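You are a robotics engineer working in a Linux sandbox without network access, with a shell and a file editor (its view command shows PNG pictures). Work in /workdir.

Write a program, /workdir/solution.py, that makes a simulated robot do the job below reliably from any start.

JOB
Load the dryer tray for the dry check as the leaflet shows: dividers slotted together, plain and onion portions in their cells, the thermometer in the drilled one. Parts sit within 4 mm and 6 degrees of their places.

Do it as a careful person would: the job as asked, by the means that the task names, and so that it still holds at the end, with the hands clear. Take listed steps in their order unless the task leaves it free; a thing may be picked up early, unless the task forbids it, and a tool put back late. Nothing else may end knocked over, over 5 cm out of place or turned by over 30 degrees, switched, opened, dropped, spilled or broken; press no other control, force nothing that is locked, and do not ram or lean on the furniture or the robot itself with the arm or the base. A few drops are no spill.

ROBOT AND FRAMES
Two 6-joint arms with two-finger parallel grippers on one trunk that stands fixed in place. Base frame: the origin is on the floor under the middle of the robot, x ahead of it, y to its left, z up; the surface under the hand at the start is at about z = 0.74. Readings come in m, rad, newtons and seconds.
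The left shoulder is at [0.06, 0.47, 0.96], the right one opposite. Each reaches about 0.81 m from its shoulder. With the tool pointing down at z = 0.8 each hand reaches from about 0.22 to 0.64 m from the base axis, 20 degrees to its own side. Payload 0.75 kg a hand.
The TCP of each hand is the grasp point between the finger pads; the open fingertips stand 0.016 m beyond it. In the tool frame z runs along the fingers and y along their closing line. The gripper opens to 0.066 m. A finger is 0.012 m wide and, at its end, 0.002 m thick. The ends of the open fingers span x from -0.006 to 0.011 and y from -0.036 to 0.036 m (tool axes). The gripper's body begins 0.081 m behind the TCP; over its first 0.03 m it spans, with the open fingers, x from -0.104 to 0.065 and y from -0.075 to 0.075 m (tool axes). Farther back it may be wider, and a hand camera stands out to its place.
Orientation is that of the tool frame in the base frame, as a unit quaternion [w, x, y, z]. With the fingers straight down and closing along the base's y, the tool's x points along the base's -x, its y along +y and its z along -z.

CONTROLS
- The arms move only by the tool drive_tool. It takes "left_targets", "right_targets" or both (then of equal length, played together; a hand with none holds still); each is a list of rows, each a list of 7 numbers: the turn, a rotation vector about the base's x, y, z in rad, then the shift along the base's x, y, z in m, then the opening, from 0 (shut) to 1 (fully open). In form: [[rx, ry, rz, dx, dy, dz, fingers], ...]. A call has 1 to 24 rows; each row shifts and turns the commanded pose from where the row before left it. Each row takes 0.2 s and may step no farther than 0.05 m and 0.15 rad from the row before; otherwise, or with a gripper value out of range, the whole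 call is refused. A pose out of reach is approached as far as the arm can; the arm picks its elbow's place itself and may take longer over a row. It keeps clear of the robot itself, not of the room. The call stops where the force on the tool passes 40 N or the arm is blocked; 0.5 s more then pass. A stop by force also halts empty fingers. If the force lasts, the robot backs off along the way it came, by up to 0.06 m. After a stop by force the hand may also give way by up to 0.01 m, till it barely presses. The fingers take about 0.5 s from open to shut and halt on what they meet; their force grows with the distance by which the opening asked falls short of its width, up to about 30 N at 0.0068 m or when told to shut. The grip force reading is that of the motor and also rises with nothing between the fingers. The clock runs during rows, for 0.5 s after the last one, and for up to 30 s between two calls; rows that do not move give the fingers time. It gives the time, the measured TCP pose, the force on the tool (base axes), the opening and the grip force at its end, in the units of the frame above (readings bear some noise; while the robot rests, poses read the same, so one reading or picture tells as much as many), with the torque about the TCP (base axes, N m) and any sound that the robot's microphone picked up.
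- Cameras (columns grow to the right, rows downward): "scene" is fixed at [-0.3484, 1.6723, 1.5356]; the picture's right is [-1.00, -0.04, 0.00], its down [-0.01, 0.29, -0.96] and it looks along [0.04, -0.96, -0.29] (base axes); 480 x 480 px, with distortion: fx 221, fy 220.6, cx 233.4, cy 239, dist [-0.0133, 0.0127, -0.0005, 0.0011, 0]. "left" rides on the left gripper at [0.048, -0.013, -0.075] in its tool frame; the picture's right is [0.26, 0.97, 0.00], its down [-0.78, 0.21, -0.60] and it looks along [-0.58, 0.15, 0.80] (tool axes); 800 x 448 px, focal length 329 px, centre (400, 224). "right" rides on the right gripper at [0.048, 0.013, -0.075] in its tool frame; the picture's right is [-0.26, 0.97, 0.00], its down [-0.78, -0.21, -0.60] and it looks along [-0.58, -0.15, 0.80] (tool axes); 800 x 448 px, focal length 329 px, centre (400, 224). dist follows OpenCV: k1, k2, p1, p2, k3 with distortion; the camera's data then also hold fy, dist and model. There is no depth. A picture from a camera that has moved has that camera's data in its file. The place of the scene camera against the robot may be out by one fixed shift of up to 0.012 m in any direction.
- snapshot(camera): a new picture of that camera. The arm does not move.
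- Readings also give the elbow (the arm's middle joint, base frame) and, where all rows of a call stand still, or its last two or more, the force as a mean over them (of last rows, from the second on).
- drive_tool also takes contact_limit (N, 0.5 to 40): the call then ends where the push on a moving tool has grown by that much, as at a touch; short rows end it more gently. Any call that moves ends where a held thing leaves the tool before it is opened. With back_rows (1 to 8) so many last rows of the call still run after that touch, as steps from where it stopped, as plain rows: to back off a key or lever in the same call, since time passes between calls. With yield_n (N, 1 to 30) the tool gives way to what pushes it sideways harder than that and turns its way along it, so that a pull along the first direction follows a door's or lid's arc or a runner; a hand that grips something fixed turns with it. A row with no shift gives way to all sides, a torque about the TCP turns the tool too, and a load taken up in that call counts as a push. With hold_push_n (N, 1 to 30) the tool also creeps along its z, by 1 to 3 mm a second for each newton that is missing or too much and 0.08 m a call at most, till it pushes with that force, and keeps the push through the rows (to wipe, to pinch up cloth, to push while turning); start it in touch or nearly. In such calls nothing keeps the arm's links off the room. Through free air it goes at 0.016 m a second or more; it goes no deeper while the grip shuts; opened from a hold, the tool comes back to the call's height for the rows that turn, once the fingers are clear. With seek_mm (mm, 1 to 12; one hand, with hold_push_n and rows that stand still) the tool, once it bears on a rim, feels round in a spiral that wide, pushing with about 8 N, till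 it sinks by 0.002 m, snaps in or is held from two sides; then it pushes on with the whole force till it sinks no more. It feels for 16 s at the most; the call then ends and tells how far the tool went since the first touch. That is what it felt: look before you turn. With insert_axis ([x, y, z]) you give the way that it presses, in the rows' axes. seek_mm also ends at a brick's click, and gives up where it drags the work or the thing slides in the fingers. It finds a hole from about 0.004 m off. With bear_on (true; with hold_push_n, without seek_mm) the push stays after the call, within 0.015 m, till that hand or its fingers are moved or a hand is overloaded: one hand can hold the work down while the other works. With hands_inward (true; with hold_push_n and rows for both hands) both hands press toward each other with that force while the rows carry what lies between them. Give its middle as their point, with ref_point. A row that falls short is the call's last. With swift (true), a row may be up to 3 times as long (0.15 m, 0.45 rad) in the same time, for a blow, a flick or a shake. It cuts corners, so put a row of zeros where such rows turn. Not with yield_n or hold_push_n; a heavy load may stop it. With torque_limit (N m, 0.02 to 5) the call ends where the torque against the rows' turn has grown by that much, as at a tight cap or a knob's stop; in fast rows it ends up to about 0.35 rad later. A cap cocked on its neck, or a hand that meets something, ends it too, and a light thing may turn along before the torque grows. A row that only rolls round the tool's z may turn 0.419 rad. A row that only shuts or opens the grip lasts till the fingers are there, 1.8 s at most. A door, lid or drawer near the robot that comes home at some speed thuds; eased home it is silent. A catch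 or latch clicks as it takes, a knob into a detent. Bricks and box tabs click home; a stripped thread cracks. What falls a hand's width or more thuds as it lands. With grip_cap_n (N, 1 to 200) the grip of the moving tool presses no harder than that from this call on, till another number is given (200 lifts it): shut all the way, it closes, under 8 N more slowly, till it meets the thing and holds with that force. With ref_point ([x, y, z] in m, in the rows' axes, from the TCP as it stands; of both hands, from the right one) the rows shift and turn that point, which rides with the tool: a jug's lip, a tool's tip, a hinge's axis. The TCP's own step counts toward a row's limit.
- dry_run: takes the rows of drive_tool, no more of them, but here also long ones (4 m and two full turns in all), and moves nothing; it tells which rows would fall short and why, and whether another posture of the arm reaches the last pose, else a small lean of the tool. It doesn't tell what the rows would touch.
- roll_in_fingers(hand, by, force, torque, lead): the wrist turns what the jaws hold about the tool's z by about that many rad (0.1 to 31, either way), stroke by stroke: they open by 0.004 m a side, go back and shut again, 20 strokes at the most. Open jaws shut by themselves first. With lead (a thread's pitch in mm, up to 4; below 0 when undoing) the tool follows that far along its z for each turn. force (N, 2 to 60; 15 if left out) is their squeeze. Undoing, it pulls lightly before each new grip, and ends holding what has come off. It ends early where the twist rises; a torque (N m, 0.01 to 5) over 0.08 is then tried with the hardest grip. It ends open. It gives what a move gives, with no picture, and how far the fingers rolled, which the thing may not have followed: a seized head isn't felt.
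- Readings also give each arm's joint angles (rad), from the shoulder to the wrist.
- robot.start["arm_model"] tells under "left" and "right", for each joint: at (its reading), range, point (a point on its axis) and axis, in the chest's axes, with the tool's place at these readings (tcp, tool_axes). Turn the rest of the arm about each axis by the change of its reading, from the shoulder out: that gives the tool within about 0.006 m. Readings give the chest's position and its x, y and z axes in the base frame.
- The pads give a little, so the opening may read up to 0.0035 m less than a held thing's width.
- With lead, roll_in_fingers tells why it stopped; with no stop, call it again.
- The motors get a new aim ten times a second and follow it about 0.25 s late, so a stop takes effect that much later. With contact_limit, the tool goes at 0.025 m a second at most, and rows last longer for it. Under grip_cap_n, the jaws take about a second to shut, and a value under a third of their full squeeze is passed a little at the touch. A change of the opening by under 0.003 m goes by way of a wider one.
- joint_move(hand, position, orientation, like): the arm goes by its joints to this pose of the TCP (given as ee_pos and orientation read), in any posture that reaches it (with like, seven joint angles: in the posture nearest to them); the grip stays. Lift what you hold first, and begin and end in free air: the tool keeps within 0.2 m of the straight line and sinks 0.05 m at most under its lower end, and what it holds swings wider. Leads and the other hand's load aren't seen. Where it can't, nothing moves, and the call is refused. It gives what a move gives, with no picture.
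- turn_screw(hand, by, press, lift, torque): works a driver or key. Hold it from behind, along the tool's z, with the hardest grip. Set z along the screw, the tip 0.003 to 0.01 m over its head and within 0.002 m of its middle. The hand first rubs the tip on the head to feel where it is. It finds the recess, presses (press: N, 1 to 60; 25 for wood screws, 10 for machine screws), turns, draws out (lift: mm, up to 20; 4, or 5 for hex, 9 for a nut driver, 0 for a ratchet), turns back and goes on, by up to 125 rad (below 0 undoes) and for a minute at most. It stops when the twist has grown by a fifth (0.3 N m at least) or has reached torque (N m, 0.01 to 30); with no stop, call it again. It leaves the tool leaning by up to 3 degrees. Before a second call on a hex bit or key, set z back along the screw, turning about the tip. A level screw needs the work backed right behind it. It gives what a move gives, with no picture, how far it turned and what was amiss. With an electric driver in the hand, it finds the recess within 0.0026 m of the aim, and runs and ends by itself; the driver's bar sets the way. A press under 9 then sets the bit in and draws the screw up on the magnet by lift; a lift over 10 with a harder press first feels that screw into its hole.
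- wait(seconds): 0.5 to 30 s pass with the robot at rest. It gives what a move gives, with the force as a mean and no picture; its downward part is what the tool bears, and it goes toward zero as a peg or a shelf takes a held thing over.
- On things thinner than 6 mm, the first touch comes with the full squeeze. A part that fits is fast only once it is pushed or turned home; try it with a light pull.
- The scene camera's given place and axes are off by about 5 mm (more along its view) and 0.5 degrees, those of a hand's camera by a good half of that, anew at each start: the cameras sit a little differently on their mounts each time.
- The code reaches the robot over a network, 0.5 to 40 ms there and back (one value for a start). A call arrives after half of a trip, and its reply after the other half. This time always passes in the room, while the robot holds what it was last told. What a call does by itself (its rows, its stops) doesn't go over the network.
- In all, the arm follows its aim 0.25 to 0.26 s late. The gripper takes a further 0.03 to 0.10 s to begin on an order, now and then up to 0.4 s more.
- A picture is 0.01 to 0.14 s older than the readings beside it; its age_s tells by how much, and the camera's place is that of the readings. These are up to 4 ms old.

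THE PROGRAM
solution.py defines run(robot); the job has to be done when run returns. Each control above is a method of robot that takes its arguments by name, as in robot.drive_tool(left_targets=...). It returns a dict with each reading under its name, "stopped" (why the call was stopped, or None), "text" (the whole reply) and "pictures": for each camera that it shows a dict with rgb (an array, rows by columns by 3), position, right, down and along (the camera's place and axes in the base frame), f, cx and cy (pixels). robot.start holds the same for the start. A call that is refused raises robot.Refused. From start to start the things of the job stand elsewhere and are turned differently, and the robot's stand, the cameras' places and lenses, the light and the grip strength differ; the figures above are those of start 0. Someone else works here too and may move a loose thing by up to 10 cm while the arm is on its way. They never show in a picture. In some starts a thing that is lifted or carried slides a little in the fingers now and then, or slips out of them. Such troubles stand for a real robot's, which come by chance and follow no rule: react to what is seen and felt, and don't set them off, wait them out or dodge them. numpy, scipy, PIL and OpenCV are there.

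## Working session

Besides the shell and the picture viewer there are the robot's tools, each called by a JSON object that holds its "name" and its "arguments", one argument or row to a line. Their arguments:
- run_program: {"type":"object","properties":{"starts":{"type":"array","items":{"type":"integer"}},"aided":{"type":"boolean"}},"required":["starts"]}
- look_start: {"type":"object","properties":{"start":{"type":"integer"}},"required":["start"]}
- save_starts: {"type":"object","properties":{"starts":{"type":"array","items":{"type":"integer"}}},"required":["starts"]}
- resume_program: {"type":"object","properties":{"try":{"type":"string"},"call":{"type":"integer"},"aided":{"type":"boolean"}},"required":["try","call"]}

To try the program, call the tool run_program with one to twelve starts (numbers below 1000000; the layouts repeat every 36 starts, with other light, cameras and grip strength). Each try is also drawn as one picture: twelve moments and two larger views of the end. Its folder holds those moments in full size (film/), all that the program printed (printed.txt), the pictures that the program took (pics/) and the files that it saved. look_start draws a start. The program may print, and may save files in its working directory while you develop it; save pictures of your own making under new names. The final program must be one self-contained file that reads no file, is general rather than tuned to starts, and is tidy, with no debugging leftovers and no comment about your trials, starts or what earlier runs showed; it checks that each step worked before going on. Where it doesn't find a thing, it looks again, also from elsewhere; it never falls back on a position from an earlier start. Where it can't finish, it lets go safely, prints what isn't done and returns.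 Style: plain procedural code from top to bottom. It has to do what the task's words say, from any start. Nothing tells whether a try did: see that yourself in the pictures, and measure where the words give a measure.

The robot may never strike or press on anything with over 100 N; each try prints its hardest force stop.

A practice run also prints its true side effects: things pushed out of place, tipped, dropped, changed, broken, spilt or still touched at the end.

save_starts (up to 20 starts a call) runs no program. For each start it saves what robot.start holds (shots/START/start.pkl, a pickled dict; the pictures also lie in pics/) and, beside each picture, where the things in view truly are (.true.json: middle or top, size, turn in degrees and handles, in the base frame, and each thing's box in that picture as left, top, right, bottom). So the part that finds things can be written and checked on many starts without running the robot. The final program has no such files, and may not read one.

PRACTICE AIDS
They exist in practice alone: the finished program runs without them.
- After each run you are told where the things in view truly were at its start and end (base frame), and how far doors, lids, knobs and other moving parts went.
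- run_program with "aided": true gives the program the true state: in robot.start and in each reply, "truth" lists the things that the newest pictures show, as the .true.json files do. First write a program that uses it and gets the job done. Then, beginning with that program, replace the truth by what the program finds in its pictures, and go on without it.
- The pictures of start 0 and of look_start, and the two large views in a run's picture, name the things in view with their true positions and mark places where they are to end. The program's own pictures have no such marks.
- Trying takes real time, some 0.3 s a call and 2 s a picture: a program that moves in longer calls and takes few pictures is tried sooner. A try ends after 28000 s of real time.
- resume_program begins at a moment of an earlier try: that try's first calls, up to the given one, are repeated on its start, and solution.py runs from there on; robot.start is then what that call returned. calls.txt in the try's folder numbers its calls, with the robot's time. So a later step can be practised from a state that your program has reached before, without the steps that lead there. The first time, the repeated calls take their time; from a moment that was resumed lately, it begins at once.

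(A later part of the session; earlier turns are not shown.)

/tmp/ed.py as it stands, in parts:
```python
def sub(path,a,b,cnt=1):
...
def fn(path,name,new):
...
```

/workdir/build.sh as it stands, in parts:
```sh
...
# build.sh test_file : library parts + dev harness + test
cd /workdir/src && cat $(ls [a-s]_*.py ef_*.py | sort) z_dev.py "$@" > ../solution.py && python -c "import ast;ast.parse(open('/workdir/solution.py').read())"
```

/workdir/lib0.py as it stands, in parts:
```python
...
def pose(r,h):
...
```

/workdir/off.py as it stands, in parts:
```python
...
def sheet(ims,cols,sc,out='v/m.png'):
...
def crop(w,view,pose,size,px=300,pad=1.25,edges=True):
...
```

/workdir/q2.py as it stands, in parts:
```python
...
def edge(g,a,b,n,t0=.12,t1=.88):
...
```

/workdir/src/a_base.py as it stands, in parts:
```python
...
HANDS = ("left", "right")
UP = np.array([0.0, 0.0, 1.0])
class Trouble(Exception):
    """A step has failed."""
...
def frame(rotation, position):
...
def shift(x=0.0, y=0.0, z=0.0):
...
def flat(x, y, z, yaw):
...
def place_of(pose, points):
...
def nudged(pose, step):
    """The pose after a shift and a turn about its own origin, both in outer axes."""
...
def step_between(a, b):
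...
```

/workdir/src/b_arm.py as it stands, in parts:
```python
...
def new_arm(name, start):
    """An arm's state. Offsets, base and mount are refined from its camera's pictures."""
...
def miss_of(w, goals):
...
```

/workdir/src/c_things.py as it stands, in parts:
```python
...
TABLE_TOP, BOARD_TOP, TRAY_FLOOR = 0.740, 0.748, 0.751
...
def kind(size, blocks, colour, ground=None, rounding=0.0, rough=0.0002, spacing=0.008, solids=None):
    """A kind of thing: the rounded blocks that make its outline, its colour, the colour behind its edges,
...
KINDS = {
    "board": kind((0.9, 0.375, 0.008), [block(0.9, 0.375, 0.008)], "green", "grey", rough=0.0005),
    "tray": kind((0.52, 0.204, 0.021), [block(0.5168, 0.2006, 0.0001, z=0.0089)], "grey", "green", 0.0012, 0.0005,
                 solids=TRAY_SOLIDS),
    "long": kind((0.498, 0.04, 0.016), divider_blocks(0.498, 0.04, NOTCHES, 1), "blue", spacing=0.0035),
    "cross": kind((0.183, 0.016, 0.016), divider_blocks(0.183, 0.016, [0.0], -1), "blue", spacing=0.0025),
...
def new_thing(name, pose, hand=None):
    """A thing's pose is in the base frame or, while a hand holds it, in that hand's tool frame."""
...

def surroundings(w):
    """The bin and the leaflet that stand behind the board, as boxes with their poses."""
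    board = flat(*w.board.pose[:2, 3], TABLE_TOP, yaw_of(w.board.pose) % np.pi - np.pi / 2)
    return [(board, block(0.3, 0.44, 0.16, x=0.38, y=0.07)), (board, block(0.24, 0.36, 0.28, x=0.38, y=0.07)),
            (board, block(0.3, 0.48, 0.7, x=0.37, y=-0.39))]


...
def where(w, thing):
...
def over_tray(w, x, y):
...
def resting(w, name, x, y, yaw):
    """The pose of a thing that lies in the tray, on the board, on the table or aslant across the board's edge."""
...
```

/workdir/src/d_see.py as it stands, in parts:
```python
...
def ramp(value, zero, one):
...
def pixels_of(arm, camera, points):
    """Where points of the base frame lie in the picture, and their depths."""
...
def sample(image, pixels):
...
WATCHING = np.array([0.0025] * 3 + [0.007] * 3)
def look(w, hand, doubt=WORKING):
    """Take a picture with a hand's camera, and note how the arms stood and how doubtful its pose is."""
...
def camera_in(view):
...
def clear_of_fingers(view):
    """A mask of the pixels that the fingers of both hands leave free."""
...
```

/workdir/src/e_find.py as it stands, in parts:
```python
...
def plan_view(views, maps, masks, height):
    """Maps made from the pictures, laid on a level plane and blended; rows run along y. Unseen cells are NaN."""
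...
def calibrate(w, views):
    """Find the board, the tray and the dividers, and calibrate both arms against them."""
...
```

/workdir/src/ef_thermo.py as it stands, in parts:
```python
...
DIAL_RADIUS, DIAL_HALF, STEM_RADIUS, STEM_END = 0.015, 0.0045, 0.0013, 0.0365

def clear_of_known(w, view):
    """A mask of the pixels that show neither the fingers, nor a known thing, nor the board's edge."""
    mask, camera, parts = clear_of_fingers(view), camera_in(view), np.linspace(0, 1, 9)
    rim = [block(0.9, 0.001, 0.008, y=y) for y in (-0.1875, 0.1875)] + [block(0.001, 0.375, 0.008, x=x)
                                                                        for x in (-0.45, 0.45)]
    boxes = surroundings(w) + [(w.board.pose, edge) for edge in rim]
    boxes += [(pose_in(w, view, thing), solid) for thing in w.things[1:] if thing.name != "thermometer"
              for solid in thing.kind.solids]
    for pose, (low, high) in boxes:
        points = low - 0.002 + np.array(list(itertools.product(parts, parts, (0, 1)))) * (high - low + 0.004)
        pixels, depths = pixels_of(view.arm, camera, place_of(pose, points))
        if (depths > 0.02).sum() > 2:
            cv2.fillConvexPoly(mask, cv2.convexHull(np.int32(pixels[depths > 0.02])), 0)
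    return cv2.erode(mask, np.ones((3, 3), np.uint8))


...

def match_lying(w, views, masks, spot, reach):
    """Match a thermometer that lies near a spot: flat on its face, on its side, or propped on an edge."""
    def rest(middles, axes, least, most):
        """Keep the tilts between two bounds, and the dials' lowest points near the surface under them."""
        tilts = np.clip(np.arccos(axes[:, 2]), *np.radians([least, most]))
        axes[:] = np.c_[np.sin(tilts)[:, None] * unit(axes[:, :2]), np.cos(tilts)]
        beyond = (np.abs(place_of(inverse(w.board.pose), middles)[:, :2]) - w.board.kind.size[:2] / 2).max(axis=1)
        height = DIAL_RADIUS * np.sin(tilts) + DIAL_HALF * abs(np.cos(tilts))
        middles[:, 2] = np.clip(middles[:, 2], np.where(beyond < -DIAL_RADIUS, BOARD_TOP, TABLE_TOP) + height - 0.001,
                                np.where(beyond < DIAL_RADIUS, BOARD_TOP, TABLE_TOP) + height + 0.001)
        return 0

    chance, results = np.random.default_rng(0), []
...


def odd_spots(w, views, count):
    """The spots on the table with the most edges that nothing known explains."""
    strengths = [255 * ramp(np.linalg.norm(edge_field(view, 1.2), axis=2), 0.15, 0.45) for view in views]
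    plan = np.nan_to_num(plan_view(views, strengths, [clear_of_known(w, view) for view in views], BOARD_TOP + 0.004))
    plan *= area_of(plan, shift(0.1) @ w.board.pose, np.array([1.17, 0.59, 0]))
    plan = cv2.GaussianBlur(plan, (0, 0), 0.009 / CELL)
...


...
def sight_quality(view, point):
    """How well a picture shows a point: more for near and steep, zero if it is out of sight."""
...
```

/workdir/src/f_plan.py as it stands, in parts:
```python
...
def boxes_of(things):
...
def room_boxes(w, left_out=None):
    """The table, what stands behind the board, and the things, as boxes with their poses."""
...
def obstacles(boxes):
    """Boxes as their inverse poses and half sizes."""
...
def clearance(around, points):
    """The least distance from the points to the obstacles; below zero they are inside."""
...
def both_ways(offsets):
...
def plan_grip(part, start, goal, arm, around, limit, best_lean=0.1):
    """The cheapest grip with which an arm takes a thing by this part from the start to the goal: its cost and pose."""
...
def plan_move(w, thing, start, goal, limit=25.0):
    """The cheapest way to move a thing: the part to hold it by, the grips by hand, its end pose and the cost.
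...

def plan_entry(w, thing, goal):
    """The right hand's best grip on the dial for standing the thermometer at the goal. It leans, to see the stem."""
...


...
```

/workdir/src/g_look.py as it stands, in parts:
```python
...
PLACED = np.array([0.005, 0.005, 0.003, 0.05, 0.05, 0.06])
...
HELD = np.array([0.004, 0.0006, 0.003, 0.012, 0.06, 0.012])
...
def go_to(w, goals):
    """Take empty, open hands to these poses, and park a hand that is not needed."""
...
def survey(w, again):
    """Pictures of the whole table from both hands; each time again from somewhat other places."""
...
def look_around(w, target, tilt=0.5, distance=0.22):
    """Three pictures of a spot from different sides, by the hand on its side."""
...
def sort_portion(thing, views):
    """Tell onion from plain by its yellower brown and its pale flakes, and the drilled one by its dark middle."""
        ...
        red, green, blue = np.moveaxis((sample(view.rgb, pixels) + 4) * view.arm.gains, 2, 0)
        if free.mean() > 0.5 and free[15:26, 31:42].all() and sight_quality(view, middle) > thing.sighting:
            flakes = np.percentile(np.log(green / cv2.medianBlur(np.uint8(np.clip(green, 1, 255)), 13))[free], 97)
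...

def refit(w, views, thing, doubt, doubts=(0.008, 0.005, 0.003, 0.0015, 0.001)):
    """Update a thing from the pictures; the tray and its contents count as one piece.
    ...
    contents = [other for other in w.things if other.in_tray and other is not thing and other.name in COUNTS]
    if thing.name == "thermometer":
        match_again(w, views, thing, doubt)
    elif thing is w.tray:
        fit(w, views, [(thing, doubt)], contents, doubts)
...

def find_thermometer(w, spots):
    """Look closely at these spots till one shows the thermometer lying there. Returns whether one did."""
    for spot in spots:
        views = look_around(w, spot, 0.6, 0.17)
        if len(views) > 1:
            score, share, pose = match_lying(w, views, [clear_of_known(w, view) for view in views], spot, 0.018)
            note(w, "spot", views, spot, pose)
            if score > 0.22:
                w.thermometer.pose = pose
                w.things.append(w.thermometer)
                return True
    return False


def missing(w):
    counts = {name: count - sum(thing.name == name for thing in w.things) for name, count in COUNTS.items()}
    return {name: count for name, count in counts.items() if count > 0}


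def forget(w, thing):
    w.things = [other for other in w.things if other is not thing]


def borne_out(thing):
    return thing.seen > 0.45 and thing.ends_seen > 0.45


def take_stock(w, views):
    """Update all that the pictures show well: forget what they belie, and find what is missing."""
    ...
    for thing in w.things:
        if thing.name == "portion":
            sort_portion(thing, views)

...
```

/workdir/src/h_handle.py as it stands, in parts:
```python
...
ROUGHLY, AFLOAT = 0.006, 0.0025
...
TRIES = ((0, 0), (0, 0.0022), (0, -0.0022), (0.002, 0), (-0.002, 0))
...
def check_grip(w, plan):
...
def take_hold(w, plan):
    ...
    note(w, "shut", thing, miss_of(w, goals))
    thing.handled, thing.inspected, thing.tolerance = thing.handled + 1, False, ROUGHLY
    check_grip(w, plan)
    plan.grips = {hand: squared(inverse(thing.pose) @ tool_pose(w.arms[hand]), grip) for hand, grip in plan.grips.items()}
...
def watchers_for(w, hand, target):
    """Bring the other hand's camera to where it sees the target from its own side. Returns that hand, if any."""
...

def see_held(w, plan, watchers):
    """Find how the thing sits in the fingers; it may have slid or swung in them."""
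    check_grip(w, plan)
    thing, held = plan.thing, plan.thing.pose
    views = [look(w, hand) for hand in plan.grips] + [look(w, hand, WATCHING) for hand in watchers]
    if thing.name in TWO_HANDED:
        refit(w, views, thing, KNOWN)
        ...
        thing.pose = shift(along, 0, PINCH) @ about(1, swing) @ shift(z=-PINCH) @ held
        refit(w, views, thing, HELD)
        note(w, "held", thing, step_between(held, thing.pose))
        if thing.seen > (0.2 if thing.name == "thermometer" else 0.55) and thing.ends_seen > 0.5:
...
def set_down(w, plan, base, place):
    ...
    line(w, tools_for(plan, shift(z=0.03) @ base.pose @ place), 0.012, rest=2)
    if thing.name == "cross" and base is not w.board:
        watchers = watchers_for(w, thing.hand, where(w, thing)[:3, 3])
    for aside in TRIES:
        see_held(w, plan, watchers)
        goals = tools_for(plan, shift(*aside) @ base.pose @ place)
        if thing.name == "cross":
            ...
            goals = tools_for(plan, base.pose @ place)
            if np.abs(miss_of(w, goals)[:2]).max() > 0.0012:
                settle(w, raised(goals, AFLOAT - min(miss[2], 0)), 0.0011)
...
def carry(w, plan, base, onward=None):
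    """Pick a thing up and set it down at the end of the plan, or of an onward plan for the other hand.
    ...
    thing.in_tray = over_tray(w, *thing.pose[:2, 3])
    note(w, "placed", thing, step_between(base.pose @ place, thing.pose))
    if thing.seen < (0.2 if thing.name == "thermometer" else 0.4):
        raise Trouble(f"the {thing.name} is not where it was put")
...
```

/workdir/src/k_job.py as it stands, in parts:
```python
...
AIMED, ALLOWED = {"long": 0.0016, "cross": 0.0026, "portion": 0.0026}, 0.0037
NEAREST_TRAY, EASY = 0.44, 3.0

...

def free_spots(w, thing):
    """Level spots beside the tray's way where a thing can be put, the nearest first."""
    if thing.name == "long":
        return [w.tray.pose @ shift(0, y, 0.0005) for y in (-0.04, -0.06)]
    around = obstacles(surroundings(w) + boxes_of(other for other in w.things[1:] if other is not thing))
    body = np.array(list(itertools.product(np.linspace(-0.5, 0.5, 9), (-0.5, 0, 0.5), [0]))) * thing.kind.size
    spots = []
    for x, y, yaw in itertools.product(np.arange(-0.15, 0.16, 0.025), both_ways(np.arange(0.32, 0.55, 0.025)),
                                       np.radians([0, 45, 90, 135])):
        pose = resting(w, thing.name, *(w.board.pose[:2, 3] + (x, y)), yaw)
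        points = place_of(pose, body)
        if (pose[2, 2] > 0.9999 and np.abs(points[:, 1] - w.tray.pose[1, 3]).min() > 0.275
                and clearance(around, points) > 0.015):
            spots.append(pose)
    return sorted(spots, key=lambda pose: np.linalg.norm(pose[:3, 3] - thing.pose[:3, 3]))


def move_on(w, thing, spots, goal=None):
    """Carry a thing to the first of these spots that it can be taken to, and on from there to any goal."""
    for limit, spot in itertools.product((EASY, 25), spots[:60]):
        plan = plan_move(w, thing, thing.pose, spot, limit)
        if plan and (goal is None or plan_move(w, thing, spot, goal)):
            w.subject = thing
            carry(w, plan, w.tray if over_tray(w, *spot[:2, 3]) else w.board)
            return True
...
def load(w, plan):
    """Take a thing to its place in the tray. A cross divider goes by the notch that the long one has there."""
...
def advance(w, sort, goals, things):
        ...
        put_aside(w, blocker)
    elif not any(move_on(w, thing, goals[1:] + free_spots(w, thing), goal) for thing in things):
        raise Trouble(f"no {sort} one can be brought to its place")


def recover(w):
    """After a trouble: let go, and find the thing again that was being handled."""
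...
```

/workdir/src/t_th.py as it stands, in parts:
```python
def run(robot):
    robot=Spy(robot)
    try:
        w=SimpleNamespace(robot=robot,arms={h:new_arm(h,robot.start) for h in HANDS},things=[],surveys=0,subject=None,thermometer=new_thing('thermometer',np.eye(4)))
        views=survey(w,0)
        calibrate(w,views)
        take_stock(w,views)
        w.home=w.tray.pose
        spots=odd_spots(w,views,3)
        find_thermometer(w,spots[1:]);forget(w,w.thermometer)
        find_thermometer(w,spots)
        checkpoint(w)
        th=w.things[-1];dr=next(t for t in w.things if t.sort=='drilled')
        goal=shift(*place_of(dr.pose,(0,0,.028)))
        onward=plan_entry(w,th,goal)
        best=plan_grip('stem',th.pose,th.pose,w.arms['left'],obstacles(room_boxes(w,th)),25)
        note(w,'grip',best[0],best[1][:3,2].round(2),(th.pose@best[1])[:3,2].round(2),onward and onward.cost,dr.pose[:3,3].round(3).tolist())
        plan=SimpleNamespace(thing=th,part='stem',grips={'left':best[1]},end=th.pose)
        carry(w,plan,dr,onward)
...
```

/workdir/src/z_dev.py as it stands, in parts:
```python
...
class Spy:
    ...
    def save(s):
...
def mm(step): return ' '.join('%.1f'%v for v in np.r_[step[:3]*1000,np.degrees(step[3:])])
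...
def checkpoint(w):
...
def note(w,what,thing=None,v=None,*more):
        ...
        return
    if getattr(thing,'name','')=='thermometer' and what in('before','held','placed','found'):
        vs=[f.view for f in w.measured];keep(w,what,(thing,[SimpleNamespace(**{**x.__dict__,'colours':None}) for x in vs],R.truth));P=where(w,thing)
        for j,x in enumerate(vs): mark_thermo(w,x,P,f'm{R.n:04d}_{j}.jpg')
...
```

```bash
cd /workdir && for r in 4 30 25 33; do echo "--- $r"; grep -v -E "checkpoint|aslant|level|found (portion|cross|long)" runs/022_start$r/notes.txt | cut -c1-170; done
```

```text
--- 4
36 spot 516.0 -360.0 756.0 -> 527.6 -354.9 763.7 tilt 80 0.04/0.17 0.08/0.20 0.06/0.18 ([0.745, 0.474, 0.76], 180)
43 spot 356.0 -504.0 756.0 -> 375.6 -506.6 754.6 tilt 69 0.05/0.11 0.13/0.20 0.06/0.09 ([0.745, 0.474, 0.76], 180)
49 spot 752.0 478.0 756.0 -> 751.6 474.9 745.5 tilt 180 0.34/0.36 0.12/0.15 0.25/0.32 ([0.745, 0.474, 0.76], 180)
49 grip 1.487677279001453 [0.5 0.5 0.8] [ 0.6 -0.1 -0.8] 5.1804743227643486e-05 [0.634, -0.385, 0.759]
52 before thermo 1.0 -0.7 0.0 0.0 0.0 -0.0 seen 0.40 at 752.6 474.2 745.6 tilt 179.9 ([0.745, 0.474, 0.76], 180)
54 down thermometer -1.4 0.2 -2.8 
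56 down again thermometer -0.5 0.0 -0.2 
57 shut thermometer -1.3 0.3 -0.5 w 2.1 66.1
64 held thermo -1.8 0.9 -0.1 0.4 -0.9 -0.4 seen 0.39 at 402.6 2.8 922.2 tilt 77.8
66 meet thermometer 0.4 0.3 -0.1 
67 shut thermometer 1.1 -0.7 0.1 w 2.1 27.9
72 held thermo -0.2 -0.9 0.0 0.1 -1.1 -0.0 seen 0.42 at 401.0 3.1 919.7 tilt 77.1
78 held thermo -1.7 -0.1 3.4 -0.6 -0.6 0.3 seen 0.45 at 636.8 -387.6 814.1 tilt 1.0
80 entry thermometer -0.2 0.7 1.1 
81 lower thermometer -0.3 -0.0 -0.1 
85 placed thermo 0.9 -5.3 -3.3 5.4 1.0 -0.0 seen 0.49 at 635.3 -390.3 783.7 tilt 5.5
91 found thermo -1.6 -1.5 1.0 5.7 2.7 0.1 seen 0.39 at 632.8 -386.4 788.1 tilt 6.3
--- 30
37 spot 452.0 486.0 756.0 -> 424.4 496.0 754.7 tilt 106 0.04/0.21 0.09/0.14 0.08/0.16
44 spot 342.0 510.0 756.0 -> 358.4 502.4 754.9 tilt 99 0.05/0.05 0.11/0.19 0.09/0.16
51 spot 660.0 318.0 756.0 -> 660.1 323.6 755.8 tilt 69 0.12/0.17 0.17/0.38 0.14/0.25 ([0.674, 0.321, 0.749], 66)
58 spot 452.0 486.0 756.0 -> 433.3 485.5 749.7 tilt 154 0.04/0.22 0.07/0.14 0.08/0.15
65 spot 342.0 510.0 756.0 -> 357.5 502.8 754.6 tilt 103 0.04/0.05 0.11/0.19 0.09/0.17
--- 25
36 spot 366.0 -384.0 756.0 -> 390.2 -377.1 761.7 tilt 54 0.04/0.08 0.08/0.17 0.06/0.15
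43 spot 512.0 -512.0 756.0 -> 520.6 -517.2 754.6 tilt 76 0.03/0.12 0.05/0.12 0.04/0.08 ([0.397, 0.435, 0.764], 159)
49 spot 396.0 438.0 756.0 -> 394.4 432.0 751.0 tilt 159 0.18/0.24 0.13/0.14 0.24/0.40 ([0.397, 0.435, 0.764], 159)
49 grip 0.028551776080810807 [0.2 0.  1. ] [ 0.  -0.2 -1. ] 5.1804743227643486e-05 [0.598, -0.392, 0.759]
53 before thermo 0.6 0.3 -0.0 -0.0 0.1 -0.0 seen 0.52 at 395.0 432.3 751.0 tilt 159.5
56 down thermometer 0.2 0.3 -0.6 
57 shut thermometer 0.4 0.3 -0.4 w 2.2 66.2
63 held thermo -0.6 0.1 1.5 0.1 0.5 0.0 seen 0.56 at 354.0 7.9 918.1 tilt 136.0 ([0.346, 0.018, 0.929], 135)
66 meet thermometer -0.4 -1.0 1.1 
67 shut thermometer -0.4 -1.1 0.7 w 2.2 27.9
72 held thermo -0.3 -0.9 1.1 0.2 -0.8 -0.1 seen 0.57 at 354.2 7.7 918.9 tilt 135.0
77 held thermo -2.2 0.0 4.5 -0.5 -0.6 0.3 seen 0.48 at 601.3 -393.3 813.2 tilt 0.7
78 entry thermometer -0.8 0.0 -0.0 
79 lower thermometer -1.4 -0.7 -2.8 
80 lower again thermometer -1.0 -0.7 -2.5 
84 placed thermo 3.3 1.5 -0.3 -2.6 8.0 -0.1 seen 0.55 at 600.9 -390.6 786.8 tilt 8.4
90 found thermo 2.4 1.6 2.0 -1.8 4.8 -0.1 seen 0.39 at 600.0 -390.5 789.0 tilt 5.1
--- 33
36 spot 550.0 -512.0 756.0 -> 535.9 -512.7 747.4 tilt 164 0.05/0.09 0.06/0.10 0.06/0.17
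43 spot 394.0 -524.0 756.0 -> 419.4 -529.2 756.5 tilt 64 0.05/0.09 0.09/0.18 0.07/0.13
49 spot 718.0 340.0 756.0 -> 718.7 338.4 745.0 tilt 180 0.30/0.38 0.13/0.24 0.23/0.35
49 grip 0.7375800048006083 [0.  0.5 0.9] [ 0.5 -0.  -0.9] 5.1804743227643486e-05 [0.634, -0.532, 0.751]
52 before thermo -0.1 0.3 -0.0 0.0 -0.0 0.0 seen 0.38 at 718.5 338.7 745.0 tilt 179.9
54 down thermometer -0.8 0.1 -0.0 
55 shut thermometer -3.4 0.9 -1.3 w 2.3 66.1
62 held thermo -3.3 0.4 -0.6 -0.1 0.6 0.1 seen 0.38 at 395.9 4.9 919.5 tilt 76.2
64 meet thermometer -0.0 -0.8 0.3 
65 shut thermometer 0.8 -1.5 2.1 w 2.5 28.1
70 held thermo -0.5 -0.8 0.7 -0.2 3.8 0.1 seen 0.43 at 394.0 5.1 916.3 tilt 79.6
76 held thermo -0.1 0.6 -0.5 0.0 -0.7 -0.0 seen 0.48 at 633.5 -532.2 809.6 tilt 0.7
79 entry thermometer -0.7 0.1 -0.2 
80 lower thermometer 1.4 -0.5 -2.9 
81 lower again thermometer -0.6 -0.3 -4.8 
85 placed thermo -2.6 -2.2 2.1 4.8 -2.5 0.4 seen 0.54 at 631.2 -534.7 781.1 tilt 5.5
92 found thermo -2.2 -1.5 1.9 7.5 -2.1 0.5 seen 0.43 at 631.6 -534.0 781.0 tilt 7.8
```

```bash
cd /workdir && export OMP_NUM_THREADS=1 && cat > cr.py <<'E'
import sys,glob,pickle,numpy as np,cv2,solution as S,off
# cr.py size cols run:tag ...  crops round the kept thing
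size=float(sys.argv[1]);cols=int(sys.argv[2]);ims=[]
for a in sys.argv[3:]:
    run,n=a.split(':')
    f=glob.glob(f'runs/{run}/k_{n}_*.pkl')[0];w,(t,views,T)=pickle.load(open(f,'rb'))
    if t.name=='tray' and hasattr(w,'results'): P=max(w.results,key=lambda r:r[0])[2]
    else: P=S.where(w,t)
    for v in views:
        r=off.crop(w,v,S.shift(*S.place_of(P,(0,0,-.012))),np.array([size]*3),400,1.0,False)
        if r: ims.append(r[0])
off.sheet(ims,cols,1)
E
python cr.py 0.05 3 022_start33:92 022_start4:91 022_start30:51
```

```text
(no output)
```

View /workdir/v/m.png

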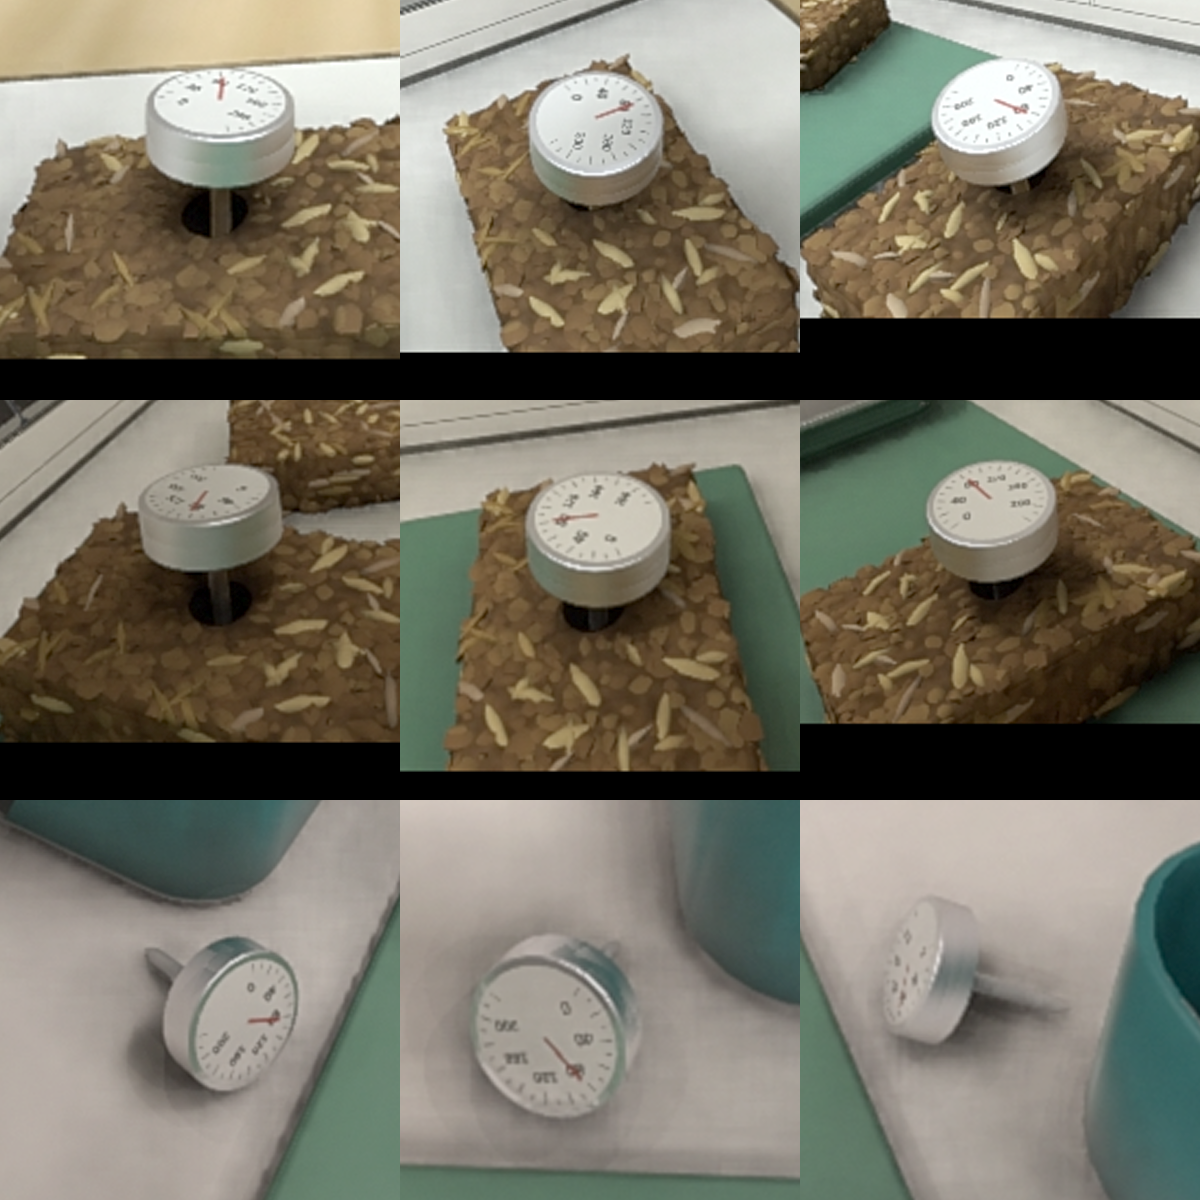

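```bash
cd /workdir && export OMP_NUM_THREADS=1 && python - <<'E'
import pickle,glob,numpy as np,cv2,solution as S,off
w,(t,views,T)=pickle.load(open(glob.glob('runs/022_start30/k_51_*')[0],'rb'))
for x in w.things: x.kind=S.KINDS[x.name]
P=max(w.results,key=lambda r:r[0])[2]
print(P[:3,3],P[:3,2],w.board.pose[:3,3])
th=S.new_thing('thermometer',P)
around=S.obstacles(S.room_boxes(w,th))
for part in('stem','dial'):
    b=S.plan_grip(part,P,P,w.arms['left'],around,60);print(part,b and (b[0],S.place_of(b[1],(0,0,.016)),(P@b[1])[:3,:3].T.round(2)))
ims=[]
for v in views:
    im=np.ascontiguousarray(v.rgb[:,:,::-1]);m=S.clear_of_known(w,v)
    cv2.drawContours(im,cv2.findContours(m,cv2.RETR_LIST,cv2.CHAIN_APPROX_NONE)[0],-1,(255,0,255),1);ims.append(im[::-1,::-1])
off.sheet(ims,2,.8)
E
```

```text
[0.66  0.324 0.756] [-0.815  0.451  0.364] [0.45  0.018 0.743]
stem None
dial (np.float64(0.726125468480875), array([ 0.006,  0.   , -0.005]), array([[ 0.83, -0.46,  0.32],
       [-0.48, -0.87,  0.  ],
       [ 0.28, -0.16, -0.95]]))
```

View /workdir/v/m.png

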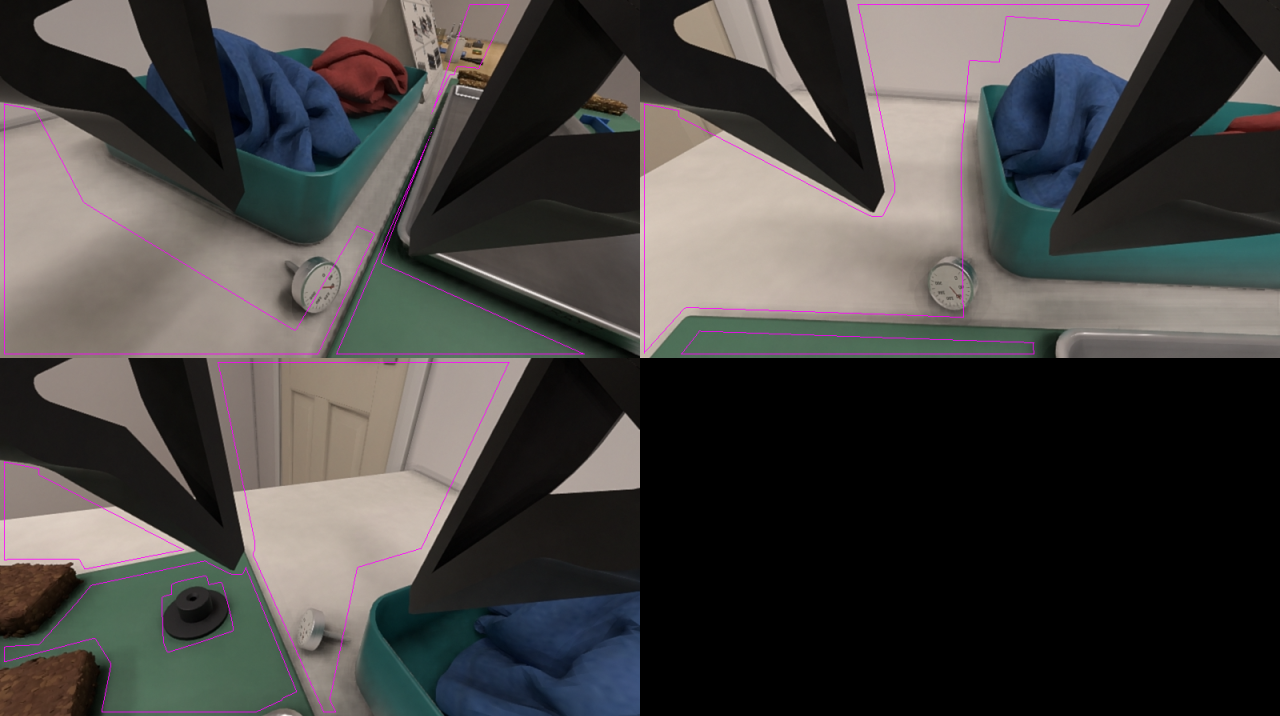

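```bash
cd /workdir && export OMP_NUM_THREADS=1 && cat > q6.py <<'E'
import pickle,glob,numpy as np,cv2,solution as S,off,re
keep=S.surroundings
for f in sorted(glob.glob('runs/02[12]*/k_*_spot.pkl')):
    w,(t,views,T)=pickle.load(open(f,'rb'))
    for x in w.things: x.kind=S.KINDS[x.name]
    n=f.split('k_')[1].split('_')[0]
    l=[l for l in open(f.rsplit('/',1)[0]+'/notes.txt') if l.startswith(n+' spot')][0]
    spot=np.array(l.split()[2:5],float)/1000
    out=[]
    for var in range(3):
        S.surroundings=keep if var==0 else lambda w:[]
        masks=[S.clear_of_known(w,v) if var<2 else S.clear_of_fingers(v) for v in views]
        s,sh,P=S.match_lying(w,views,masks,spot,.018);out.append('%.2f/%.2f %s t%.0f'%(s,sh,(P[:3,3]*1000).round(1),np.degrees(np.arccos(P[2,2]))))
    print(f[5:18],n,' | '.join(out),flush=True)
E
python q6.py
```

```text
021_start22/k 37 0.40/0.59 [584.3 400.6 763.6] t90 | 0.40/0.58 [584.1 400.5 763.7] t90 | 0.51/0.58 [584.3 400.4 763. ] t90
021_start4/k_ 37 0.32/0.34 [751.7 475.3 745.5] t180 | 0.35/0.35 [751.7 475.1 745.5] t180 | 0.35/0.35 [751.7 475.1 745.5] t180
022_start25/k 36 0.08/0.17 [ 390.2 -377.1  761.7] t54 | 0.08/0.12 [ 388.8 -384.5  762.6] t70 | 0.20/0.22 [ 382.9 -369.1  764.5] t99
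022_start25/k 43 0.05/0.12 [ 520.6 -517.2  754.6] t76 | 0.07/0.10 [ 530.3 -517.8  754.7] t75 | 0.17/0.19 [ 527.9 -529.7  754.5] t97
022_start25/k 49 0.24/0.40 [394.4 432.  751. ] t159 | 0.24/0.40 [394.4 432.  751. ] t159 | 0.30/0.38 [394.6 432.1 750. ] t158
022_start30/k 37 0.09/0.14 [424.4 496.  754.7] t106 | 0.09/0.14 [424.4 496.  754.7] t106 | 0.17/0.18 [434.3 487.  754.6] t110
022_start30/k 44 0.11/0.19 [358.4 502.4 754.9] t99 | 0.11/0.19 [358.4 502.4 754.9] t99 | 0.20/0.22 [358.1 500.4 756. ] t79
022_start30/k 51 0.17/0.38 [660.1 323.6 755.8] t69 | 0.30/0.42 [659.7 323.9 756.3] t65 | 0.30/0.41 [659.7 324.1 756.3] t66
022_start30/k 58 0.08/0.15 [433.3 485.5 749.7] t154 | 0.08/0.15 [433.3 485.5 749.7] t154 | 0.16/0.18 [460.  476.4 754.7] t90
022_start30/k 65 0.11/0.19 [357.5 502.8 754.6] t103 | 0.11/0.19 [357.5 502.8 754.6] t103 | 0.19/0.21 [351.  500.3 755.9] t99
022_start33/k 36 0.06/0.17 [ 535.9 -512.7  747.4] t164 | 0.10/0.16 [ 567.7 -501.6  756.6] t100 | 0.21/0.23 [ 556.8 -502.1  756.3] t103
022_start33/k 43 0.09/0.18 [ 419.4 -529.2  756.5] t64 | 0.09/0.14 [ 414.9 -531.7  756. ] t83 | 0.18/0.21 [ 374.3 -510.9  754.7] t95
022_start33/k 49 0.30/0.38 [718.7 338.4 745. ] t180 | 0.39/0.39 [718.4 338.4 745.1] t180 | 0.39/0.39 [718.4 338.4 745.1] t180
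022_start4/k_ 36 0.08/0.20 [ 527.6 -354.9  763.7] t80 | 0.11/0.16 [ 526.  -351.9  762.1] t88 | 0.20/0.22 [ 527.8 -341.6  763.1] t79
022_start4/k_ 43 0.13/0.20 [ 375.6 -506.6  754.6] t69 | 0.13/0.20 [ 375.6 -506.6  754.6] t69 | 0.21/0.23 [ 362.4 -492.   755.1] t105
022_start4/k_ 49 0.34/0.36 [751.6 474.9 745.5] t180 | 0.36/0.36 [751.5 474.9 745.5] t180 | 0.36/0.36 [751.5 474.9 745.5] t180
```

```bash
cd /workdir && python - <<'E'
from ed import *
# masks
sub('ef_thermo.py','''def clear_of_known(w, view):
    """A mask of the pixels that show neither the fingers, nor a known thing, nor the board's edge."""''',
'''def clear_of_known(w, view, others=()):
    """A mask of the pixels that show neither the fingers, nor a known thing, nor the board's edge, nor other boxes."""''')
sub('ef_thermo.py','''    boxes = surroundings(w) + [(w.board.pose, edge) for edge in rim]
''','''    boxes = [*others, *((w.board.pose, edge) for edge in rim)]
''')
sub('ef_thermo.py','''    plan = np.nan_to_num(plan_view(views, strengths, [clear_of_known(w, view) for view in views], BOARD_TOP + 0.004))
''','''    masks = [clear_of_known(w, view, surroundings(w)) for view in views]
    plan = np.nan_to_num(plan_view(views, strengths, masks, BOARD_TOP + 0.004))
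''')
sub('ef_thermo.py','''def match_lying(''','''def dial_height(tilt):
    """How high the dial's middle is over the surface that it rests on."""
    return DIAL_RADIUS * np.sin(tilt) + DIAL_HALF * np.abs(np.cos(tilt))


def match_lying(''')
sub('ef_thermo.py','''        height = DIAL_RADIUS * np.sin(tilts) + DIAL_HALF * abs(np.cos(tilts))
        middles[:, 2] = np.clip(middles[:, 2], np.where(beyond < -DIAL_RADIUS, BOARD_TOP, TABLE_TOP) + height - 0.001,
                                np.where(beyond < DIAL_RADIUS, BOARD_TOP, TABLE_TOP) + height + 0.001)
''','''        floor = np.clip(middles[:, 2] - dial_height(tilts), np.where(beyond < -DIAL_RADIUS, BOARD_TOP, TABLE_TOP) - 0.001,
                        np.where(beyond < DIAL_RADIUS, BOARD_TOP, TABLE_TOP) + 0.001)
        middles[:, 2] = floor + dial_height(tilts)
''')
sub('ef_thermo.py','''def odd_spots(''','''def centre_on_hole(view, portion):
    """Shift a picture's camera so that the drilled portion's hole lies where it shows. Returns whether it shows."""
    grid = np.stack(np.meshgrid(*[np.arange(-0.018, 0.0181, 0.0005)] * 2, [0.011]), axis=-1)[:, :, 0]
    pixels = pixels_of(view.arm, camera_in(view), place_of(portion.pose, grid.reshape(-1, 3)))[0].reshape(73, 73, 2)
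    red, free = sample(view.rgb, pixels)[..., 0], sample(clear_of_fingers(view), pixels) > 250
    if free.mean() < 0.5:
        return False
    dark = np.float32(ramp(red / np.median(red[free]), 0.5, 0.3)) * free
    spot = grid[cv2.minMaxLoc(cv2.GaussianBlur(dark, (0, 0), 7))[3][::-1]]
    near = np.linalg.norm(grid - spot, axis=2) < 0.008
    if (dark * near).sum() < 200 or free[near].mean() < 0.9:
        return False
    view.slack[:2] -= portion.pose[:2, :2] @ np.average(grid[near], axis=0, weights=dark[near])[:2]
    return True


def odd_spots(''')
sub('c_things.py','''def surroundings(''','''def the(w, sort):
    return next((thing for thing in w.things if thing.sort == sort), None)


def surroundings(''')
fn('g_look.py','find_thermometer','''
def find_thermometer(w, spots):
    """Look closely at these spots till one shows the thermometer lying there. Returns it, if found."""
    for spot in spots:
        views = look_around(w, spot, 0.6, 0.17)
        if len(views) > 1:
            score, share, pose = match_lying(w, views, [clear_of_known(w, view) for view in views], spot, 0.018)
            note(w, "spot", views, spot, pose)
            if score > 0.18:
                w.things.append(new_thing("thermometer", pose))
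                return w.things[-1]
    return None


def seek_thermometer(w):
    """Find the thermometer anew: where it was last, then round there, then all over the table."""
    last, thing = the(w, "thermometer"), None
    if last:
        forget(w, last)
        spot = np.r_[last.pose[:2, 3], BOARD_TOP + 0.008]
        thing = find_thermometer(w, [spot]) or find_thermometer(w, odd_spots(w, look_around(w, spot, distance=0.26), 2))
    if thing is None:
        w.surveys += 1
        thing = find_thermometer(w, odd_spots(w, survey(w, w.surveys), 4))
    if thing is None:
        raise Trouble("cannot find the thermometer")
    return thing
''')
sub('g_look.py','''        if free.mean() > 0.5 and free[15:26, 31:42].all() and sight_quality(view, middle) > thing.sighting:''',
'''        if free.mean() > 0.5 and free[15:26, 31:42].all() and sight_quality(view, middle) > thing.sighting:''')
sub('g_look.py','''        if thing.name == "portion":
            sort_portion(thing, views)''','''        if thing.name == "portion" and not thing.handled:
            sort_portion(thing, views)''')
sub('h_handle.py','''    if thing.name == "portion":
        sort_portion(thing, views)''','''    if thing.name == "portion" and not thing.handled:
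        sort_portion(thing, views)''')
sub('h_handle.py','''def see_held(w, plan, watchers):
    """Find how the thing sits in the fingers; it may have slid or swung in them."""
    check_grip(w, plan)
    thing, held = plan.thing, plan.thing.pose
    views = [look(w, hand) for hand in plan.grips] + [look(w, hand, WATCHING) for hand in watchers]
''','''def see_held(w, plan, watchers, base=None):
    """Find how the thing sits in the fingers, as against what it is going onto; it may have slid or swung in them."""
    check_grip(w, plan)
    thing, held, doubt = plan.thing, plan.thing.pose, HELD
    views = [look(w, hand) for hand in plan.grips] + [look(w, hand, WATCHING) for hand in watchers]
    if base and base.sort == "drilled":
        views, doubt = [view for view in views if centre_on_hole(view, base)], HELD * (1, 3, 1, 1, 1, 1)
        note(w, "hole", [(view.arm.name, mm(view.slack[:2])) for view in views])
        if not views:
            raise Trouble("the hole is not where it was")
''')
sub('h_handle.py','''        refit(w, views, thing, HELD)
''','''        refit(w, views, thing, doubt)
''')
sub('h_handle.py','''    if thing.name == "cross" and base is not w.board:
        watchers = watchers_for(w, thing.hand, where(w, thing)[:3, 3])
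    for aside in TRIES:
        see_held(w, plan, watchers)
''','''    if base.sort in ("long", "drilled"):
        watchers = watchers_for(w, thing.hand, where(w, thing)[:3, 3] - (0, 0, 0.03 * (base.sort == "drilled")))
    for aside in TRIES:
        see_held(w, plan, watchers, base)
''')
sub('h_handle.py','''            if np.abs(miss_of(w, goals)[:2]).max() > 0.0012:''','''            if thing.name != "thermometer" and np.abs(miss_of(w, goals)[:2]).max() > 0.0012:''')
sub('h_handle.py','''    if thing.name == "thermometer":
        refit(w, views, thing, PLACED)
    elif thing.name == "portion":''','''    if thing.name == "portion":''')
sub('h_handle.py','''    note(w, "placed", thing, step_between(base.pose @ place, thing.pose))
    if thing.seen < (0.2 if thing.name == "thermometer" else 0.4):''','''    note(w, "placed", thing, step_between(base.pose @ place, thing.pose))
    if thing.name != "thermometer" and thing.seen < 0.4:''')
sub('h_handle.py','''    thing.handled, thing.inspected, thing.tolerance = thing.handled + 1, False, ROUGHLY
''','''    thing.handled, thing.inspected, thing.tolerance, w.finished = thing.handled + 1, False, ROUGHLY, False
''')
sub('f_plan.py','''def plan_entry(''','''def plan_offer(w, thing, start):
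    """The left hand's best grip on the stem of the thermometer where it lies."""
    best = plan_grip("stem", start, start, w.arms["left"], obstacles(room_boxes(w, thing)), 25)
    return best and SimpleNamespace(thing=thing, part="stem", grips={"left": best[1]}, end=start, cost=best[0])


def plan_entry(''')
open('src/t_th.py','w').write('''def run(robot):
    robot=Spy(robot)
    try:
        w=SimpleNamespace(robot=robot,arms={h:new_arm(h,robot.start) for h in HANDS},things=[],surveys=0,subject=None)
        views=survey(w,0)
        calibrate(w,views)
        take_stock(w,views)
        w.home=w.tray.pose
        find_thermometer(w,odd_spots(w,views,3))
        w.finished=False
        for _ in range(4):
            checkpoint(w)
            if not w.finished: stand_thermometer(w)
        look_around(w,the(w,'drilled').pose[:3,3],0.2,.17);note(w,'truth',[(x['name'],x['centre'],x['tilt']) for x in robot.truth if 'button' in x['name'] or 'drill' in x['name']])
        go_to(w,{})
    except Exception: _tb.print_exc()
    finally: robot.save()
''')
fn('k_job.py','free_spots','''
def free_spots(w, thing):
    """Level spots beside the tray's way where a thing can be put, the nearest first."""
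    if thing.name == "long":
        return [w.tray.pose @ shift(0, y, 0.0005) for y in (-0.04, -0.06)]
    around = obstacles(surroundings(w) + boxes_of(other for other in w.things[1:] if other is not thing))
    body = np.array(list(itertools.product(np.linspace(-0.5, 0.5, 9), (-0.5, 0, 0.5), (-0.5, 0)))) * thing.kind.size
    spots = []
    for x, y, yaw in itertools.product(np.arange(-0.15, 0.16, 0.025), both_ways(np.arange(0.32, 0.55, 0.025)),
                                       np.radians([0, 45, 90, 135])):
        pose = resting(w, thing.name, *(w.board.pose[:2, 3] + (x, y)), yaw)
        if pose[2, 2] > 0.9999:
            pose = turned_thermometer(thing, pose) if thing.name == "thermometer" else pose
            points = place_of(pose, body)
            if np.abs(points[:, 1] - w.tray.pose[1, 3]).min() > 0.275 and clearance(around, points) > 0.015:
                spots.append(pose)
    return sorted(spots, key=lambda pose: np.linalg.norm(pose[:3, 3] - thing.pose[:3, 3]))


def turned_thermometer(thing, upright):
    """The thermometer as it lies now, but turned and moved to where it would stand at this pose."""
    tilt = np.arccos(thing.pose[2, 2])
    return upright @ shift(z=dial_height(tilt) - STEM_END) @ frame(thing.pose[:3, :3], (0, 0, 0))
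''')
fn('k_job.py','move_on','''
def move_on(w, thing, spots, leads_on=lambda spot: True):
    """Carry a thing to the first of these spots that it can be taken to and that leads on. Returns whether one does."""
    for limit, spot in itertools.product((EASY, 25), spots[:60]):
        plan = plan_move(w, thing, thing.pose, spot, limit)
        if plan and leads_on(spot):
            w.subject = thing
            carry(w, plan, w.tray if over_tray(w, *spot[:2, 3]) else w.board)
            return True
    return False
''')
sub('k_job.py','''    elif not any(move_on(w, thing, goals[1:] + free_spots(w, thing), goal) for thing in things):
''','''    elif not any(move_on(w, thing, goals[1:] + free_spots(w, thing), lambda spot: plan_move(w, thing, spot, goal))
                 for thing in things):
''')
sub('k_job.py','''def recover(''','''def stand_thermometer(w):
    """Bring the thermometer a step nearer to standing in the drilled portion, or see that it does."""
    drilled, thing, w.subject = the(w, "drilled"), the(w, "thermometer"), None
    goal = shift(*place_of(drilled.pose, (0, 0, SEATED)))
    if thing and np.linalg.norm(thing.pose[:3, 3] - goal[:3, 3]) < 0.03:
        refit(w, look_around(w, goal[:3, 3], 1.0, 0.17), thing, PLACED)
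        note(w, "found", thing, step_between(goal, thing.pose))
        if thing.seen > 0.28:
            w.finished = np.linalg.norm(thing.pose[:3, 3] - goal[:3, 3]) < 0.0065 and thing.pose[2, 2] > 0.98
            if w.finished:
                return
            upright = nudged(thing.pose, np.r_[goal[:3, 3] - thing.pose[:3, 3], np.cross(thing.pose[:3, 2], UP)])
            plan = plan_entry(w, thing, upright)
            drilled.inspected = False
            carry(w, plan, drilled)
            return
    thing = seek_thermometer(w)
    offer, entry = plan_offer(w, thing, thing.pose), plan_entry(w, thing, goal)
    note(w, "offer", offer and offer.cost, entry and entry.cost)
    if entry is None:
        raise Trouble("the hole is out of reach")
    if offer:
        drilled.inspected = False
        carry(w, offer, drilled, entry)
        return
    spots = [turned_thermometer(thing, flat(w.tray.pose[0, 3] - 0.18, y, BOARD_TOP + STEM_END, yaw))
             for y in (0.1, 0, -0.1) for yaw in np.radians(np.arange(0, 360, 45))]
    if not move_on(w, thing, spots, lambda spot: plan_offer(w, thing, spot)):
        raise Trouble("the thermometer is out of reach")


def recover(''')
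sub('k_job.py','NEAREST_TRAY, EASY = 0.44, 3.0','NEAREST_TRAY, EASY, SEATED = 0.44, 3.0, 0.0295')
sub('z_dev.py',"what in('before','held','placed','found'):\n        vs=","what=='placed': print(R.n,'placed thermo',mm(v),file=R.out,flush=True);return\n    if getattr(thing,'name','')=='thermometer' and what in('before','held','placed','found'):\n        vs=")
E
./build.sh t_th.py
```

```text
(no output)
```

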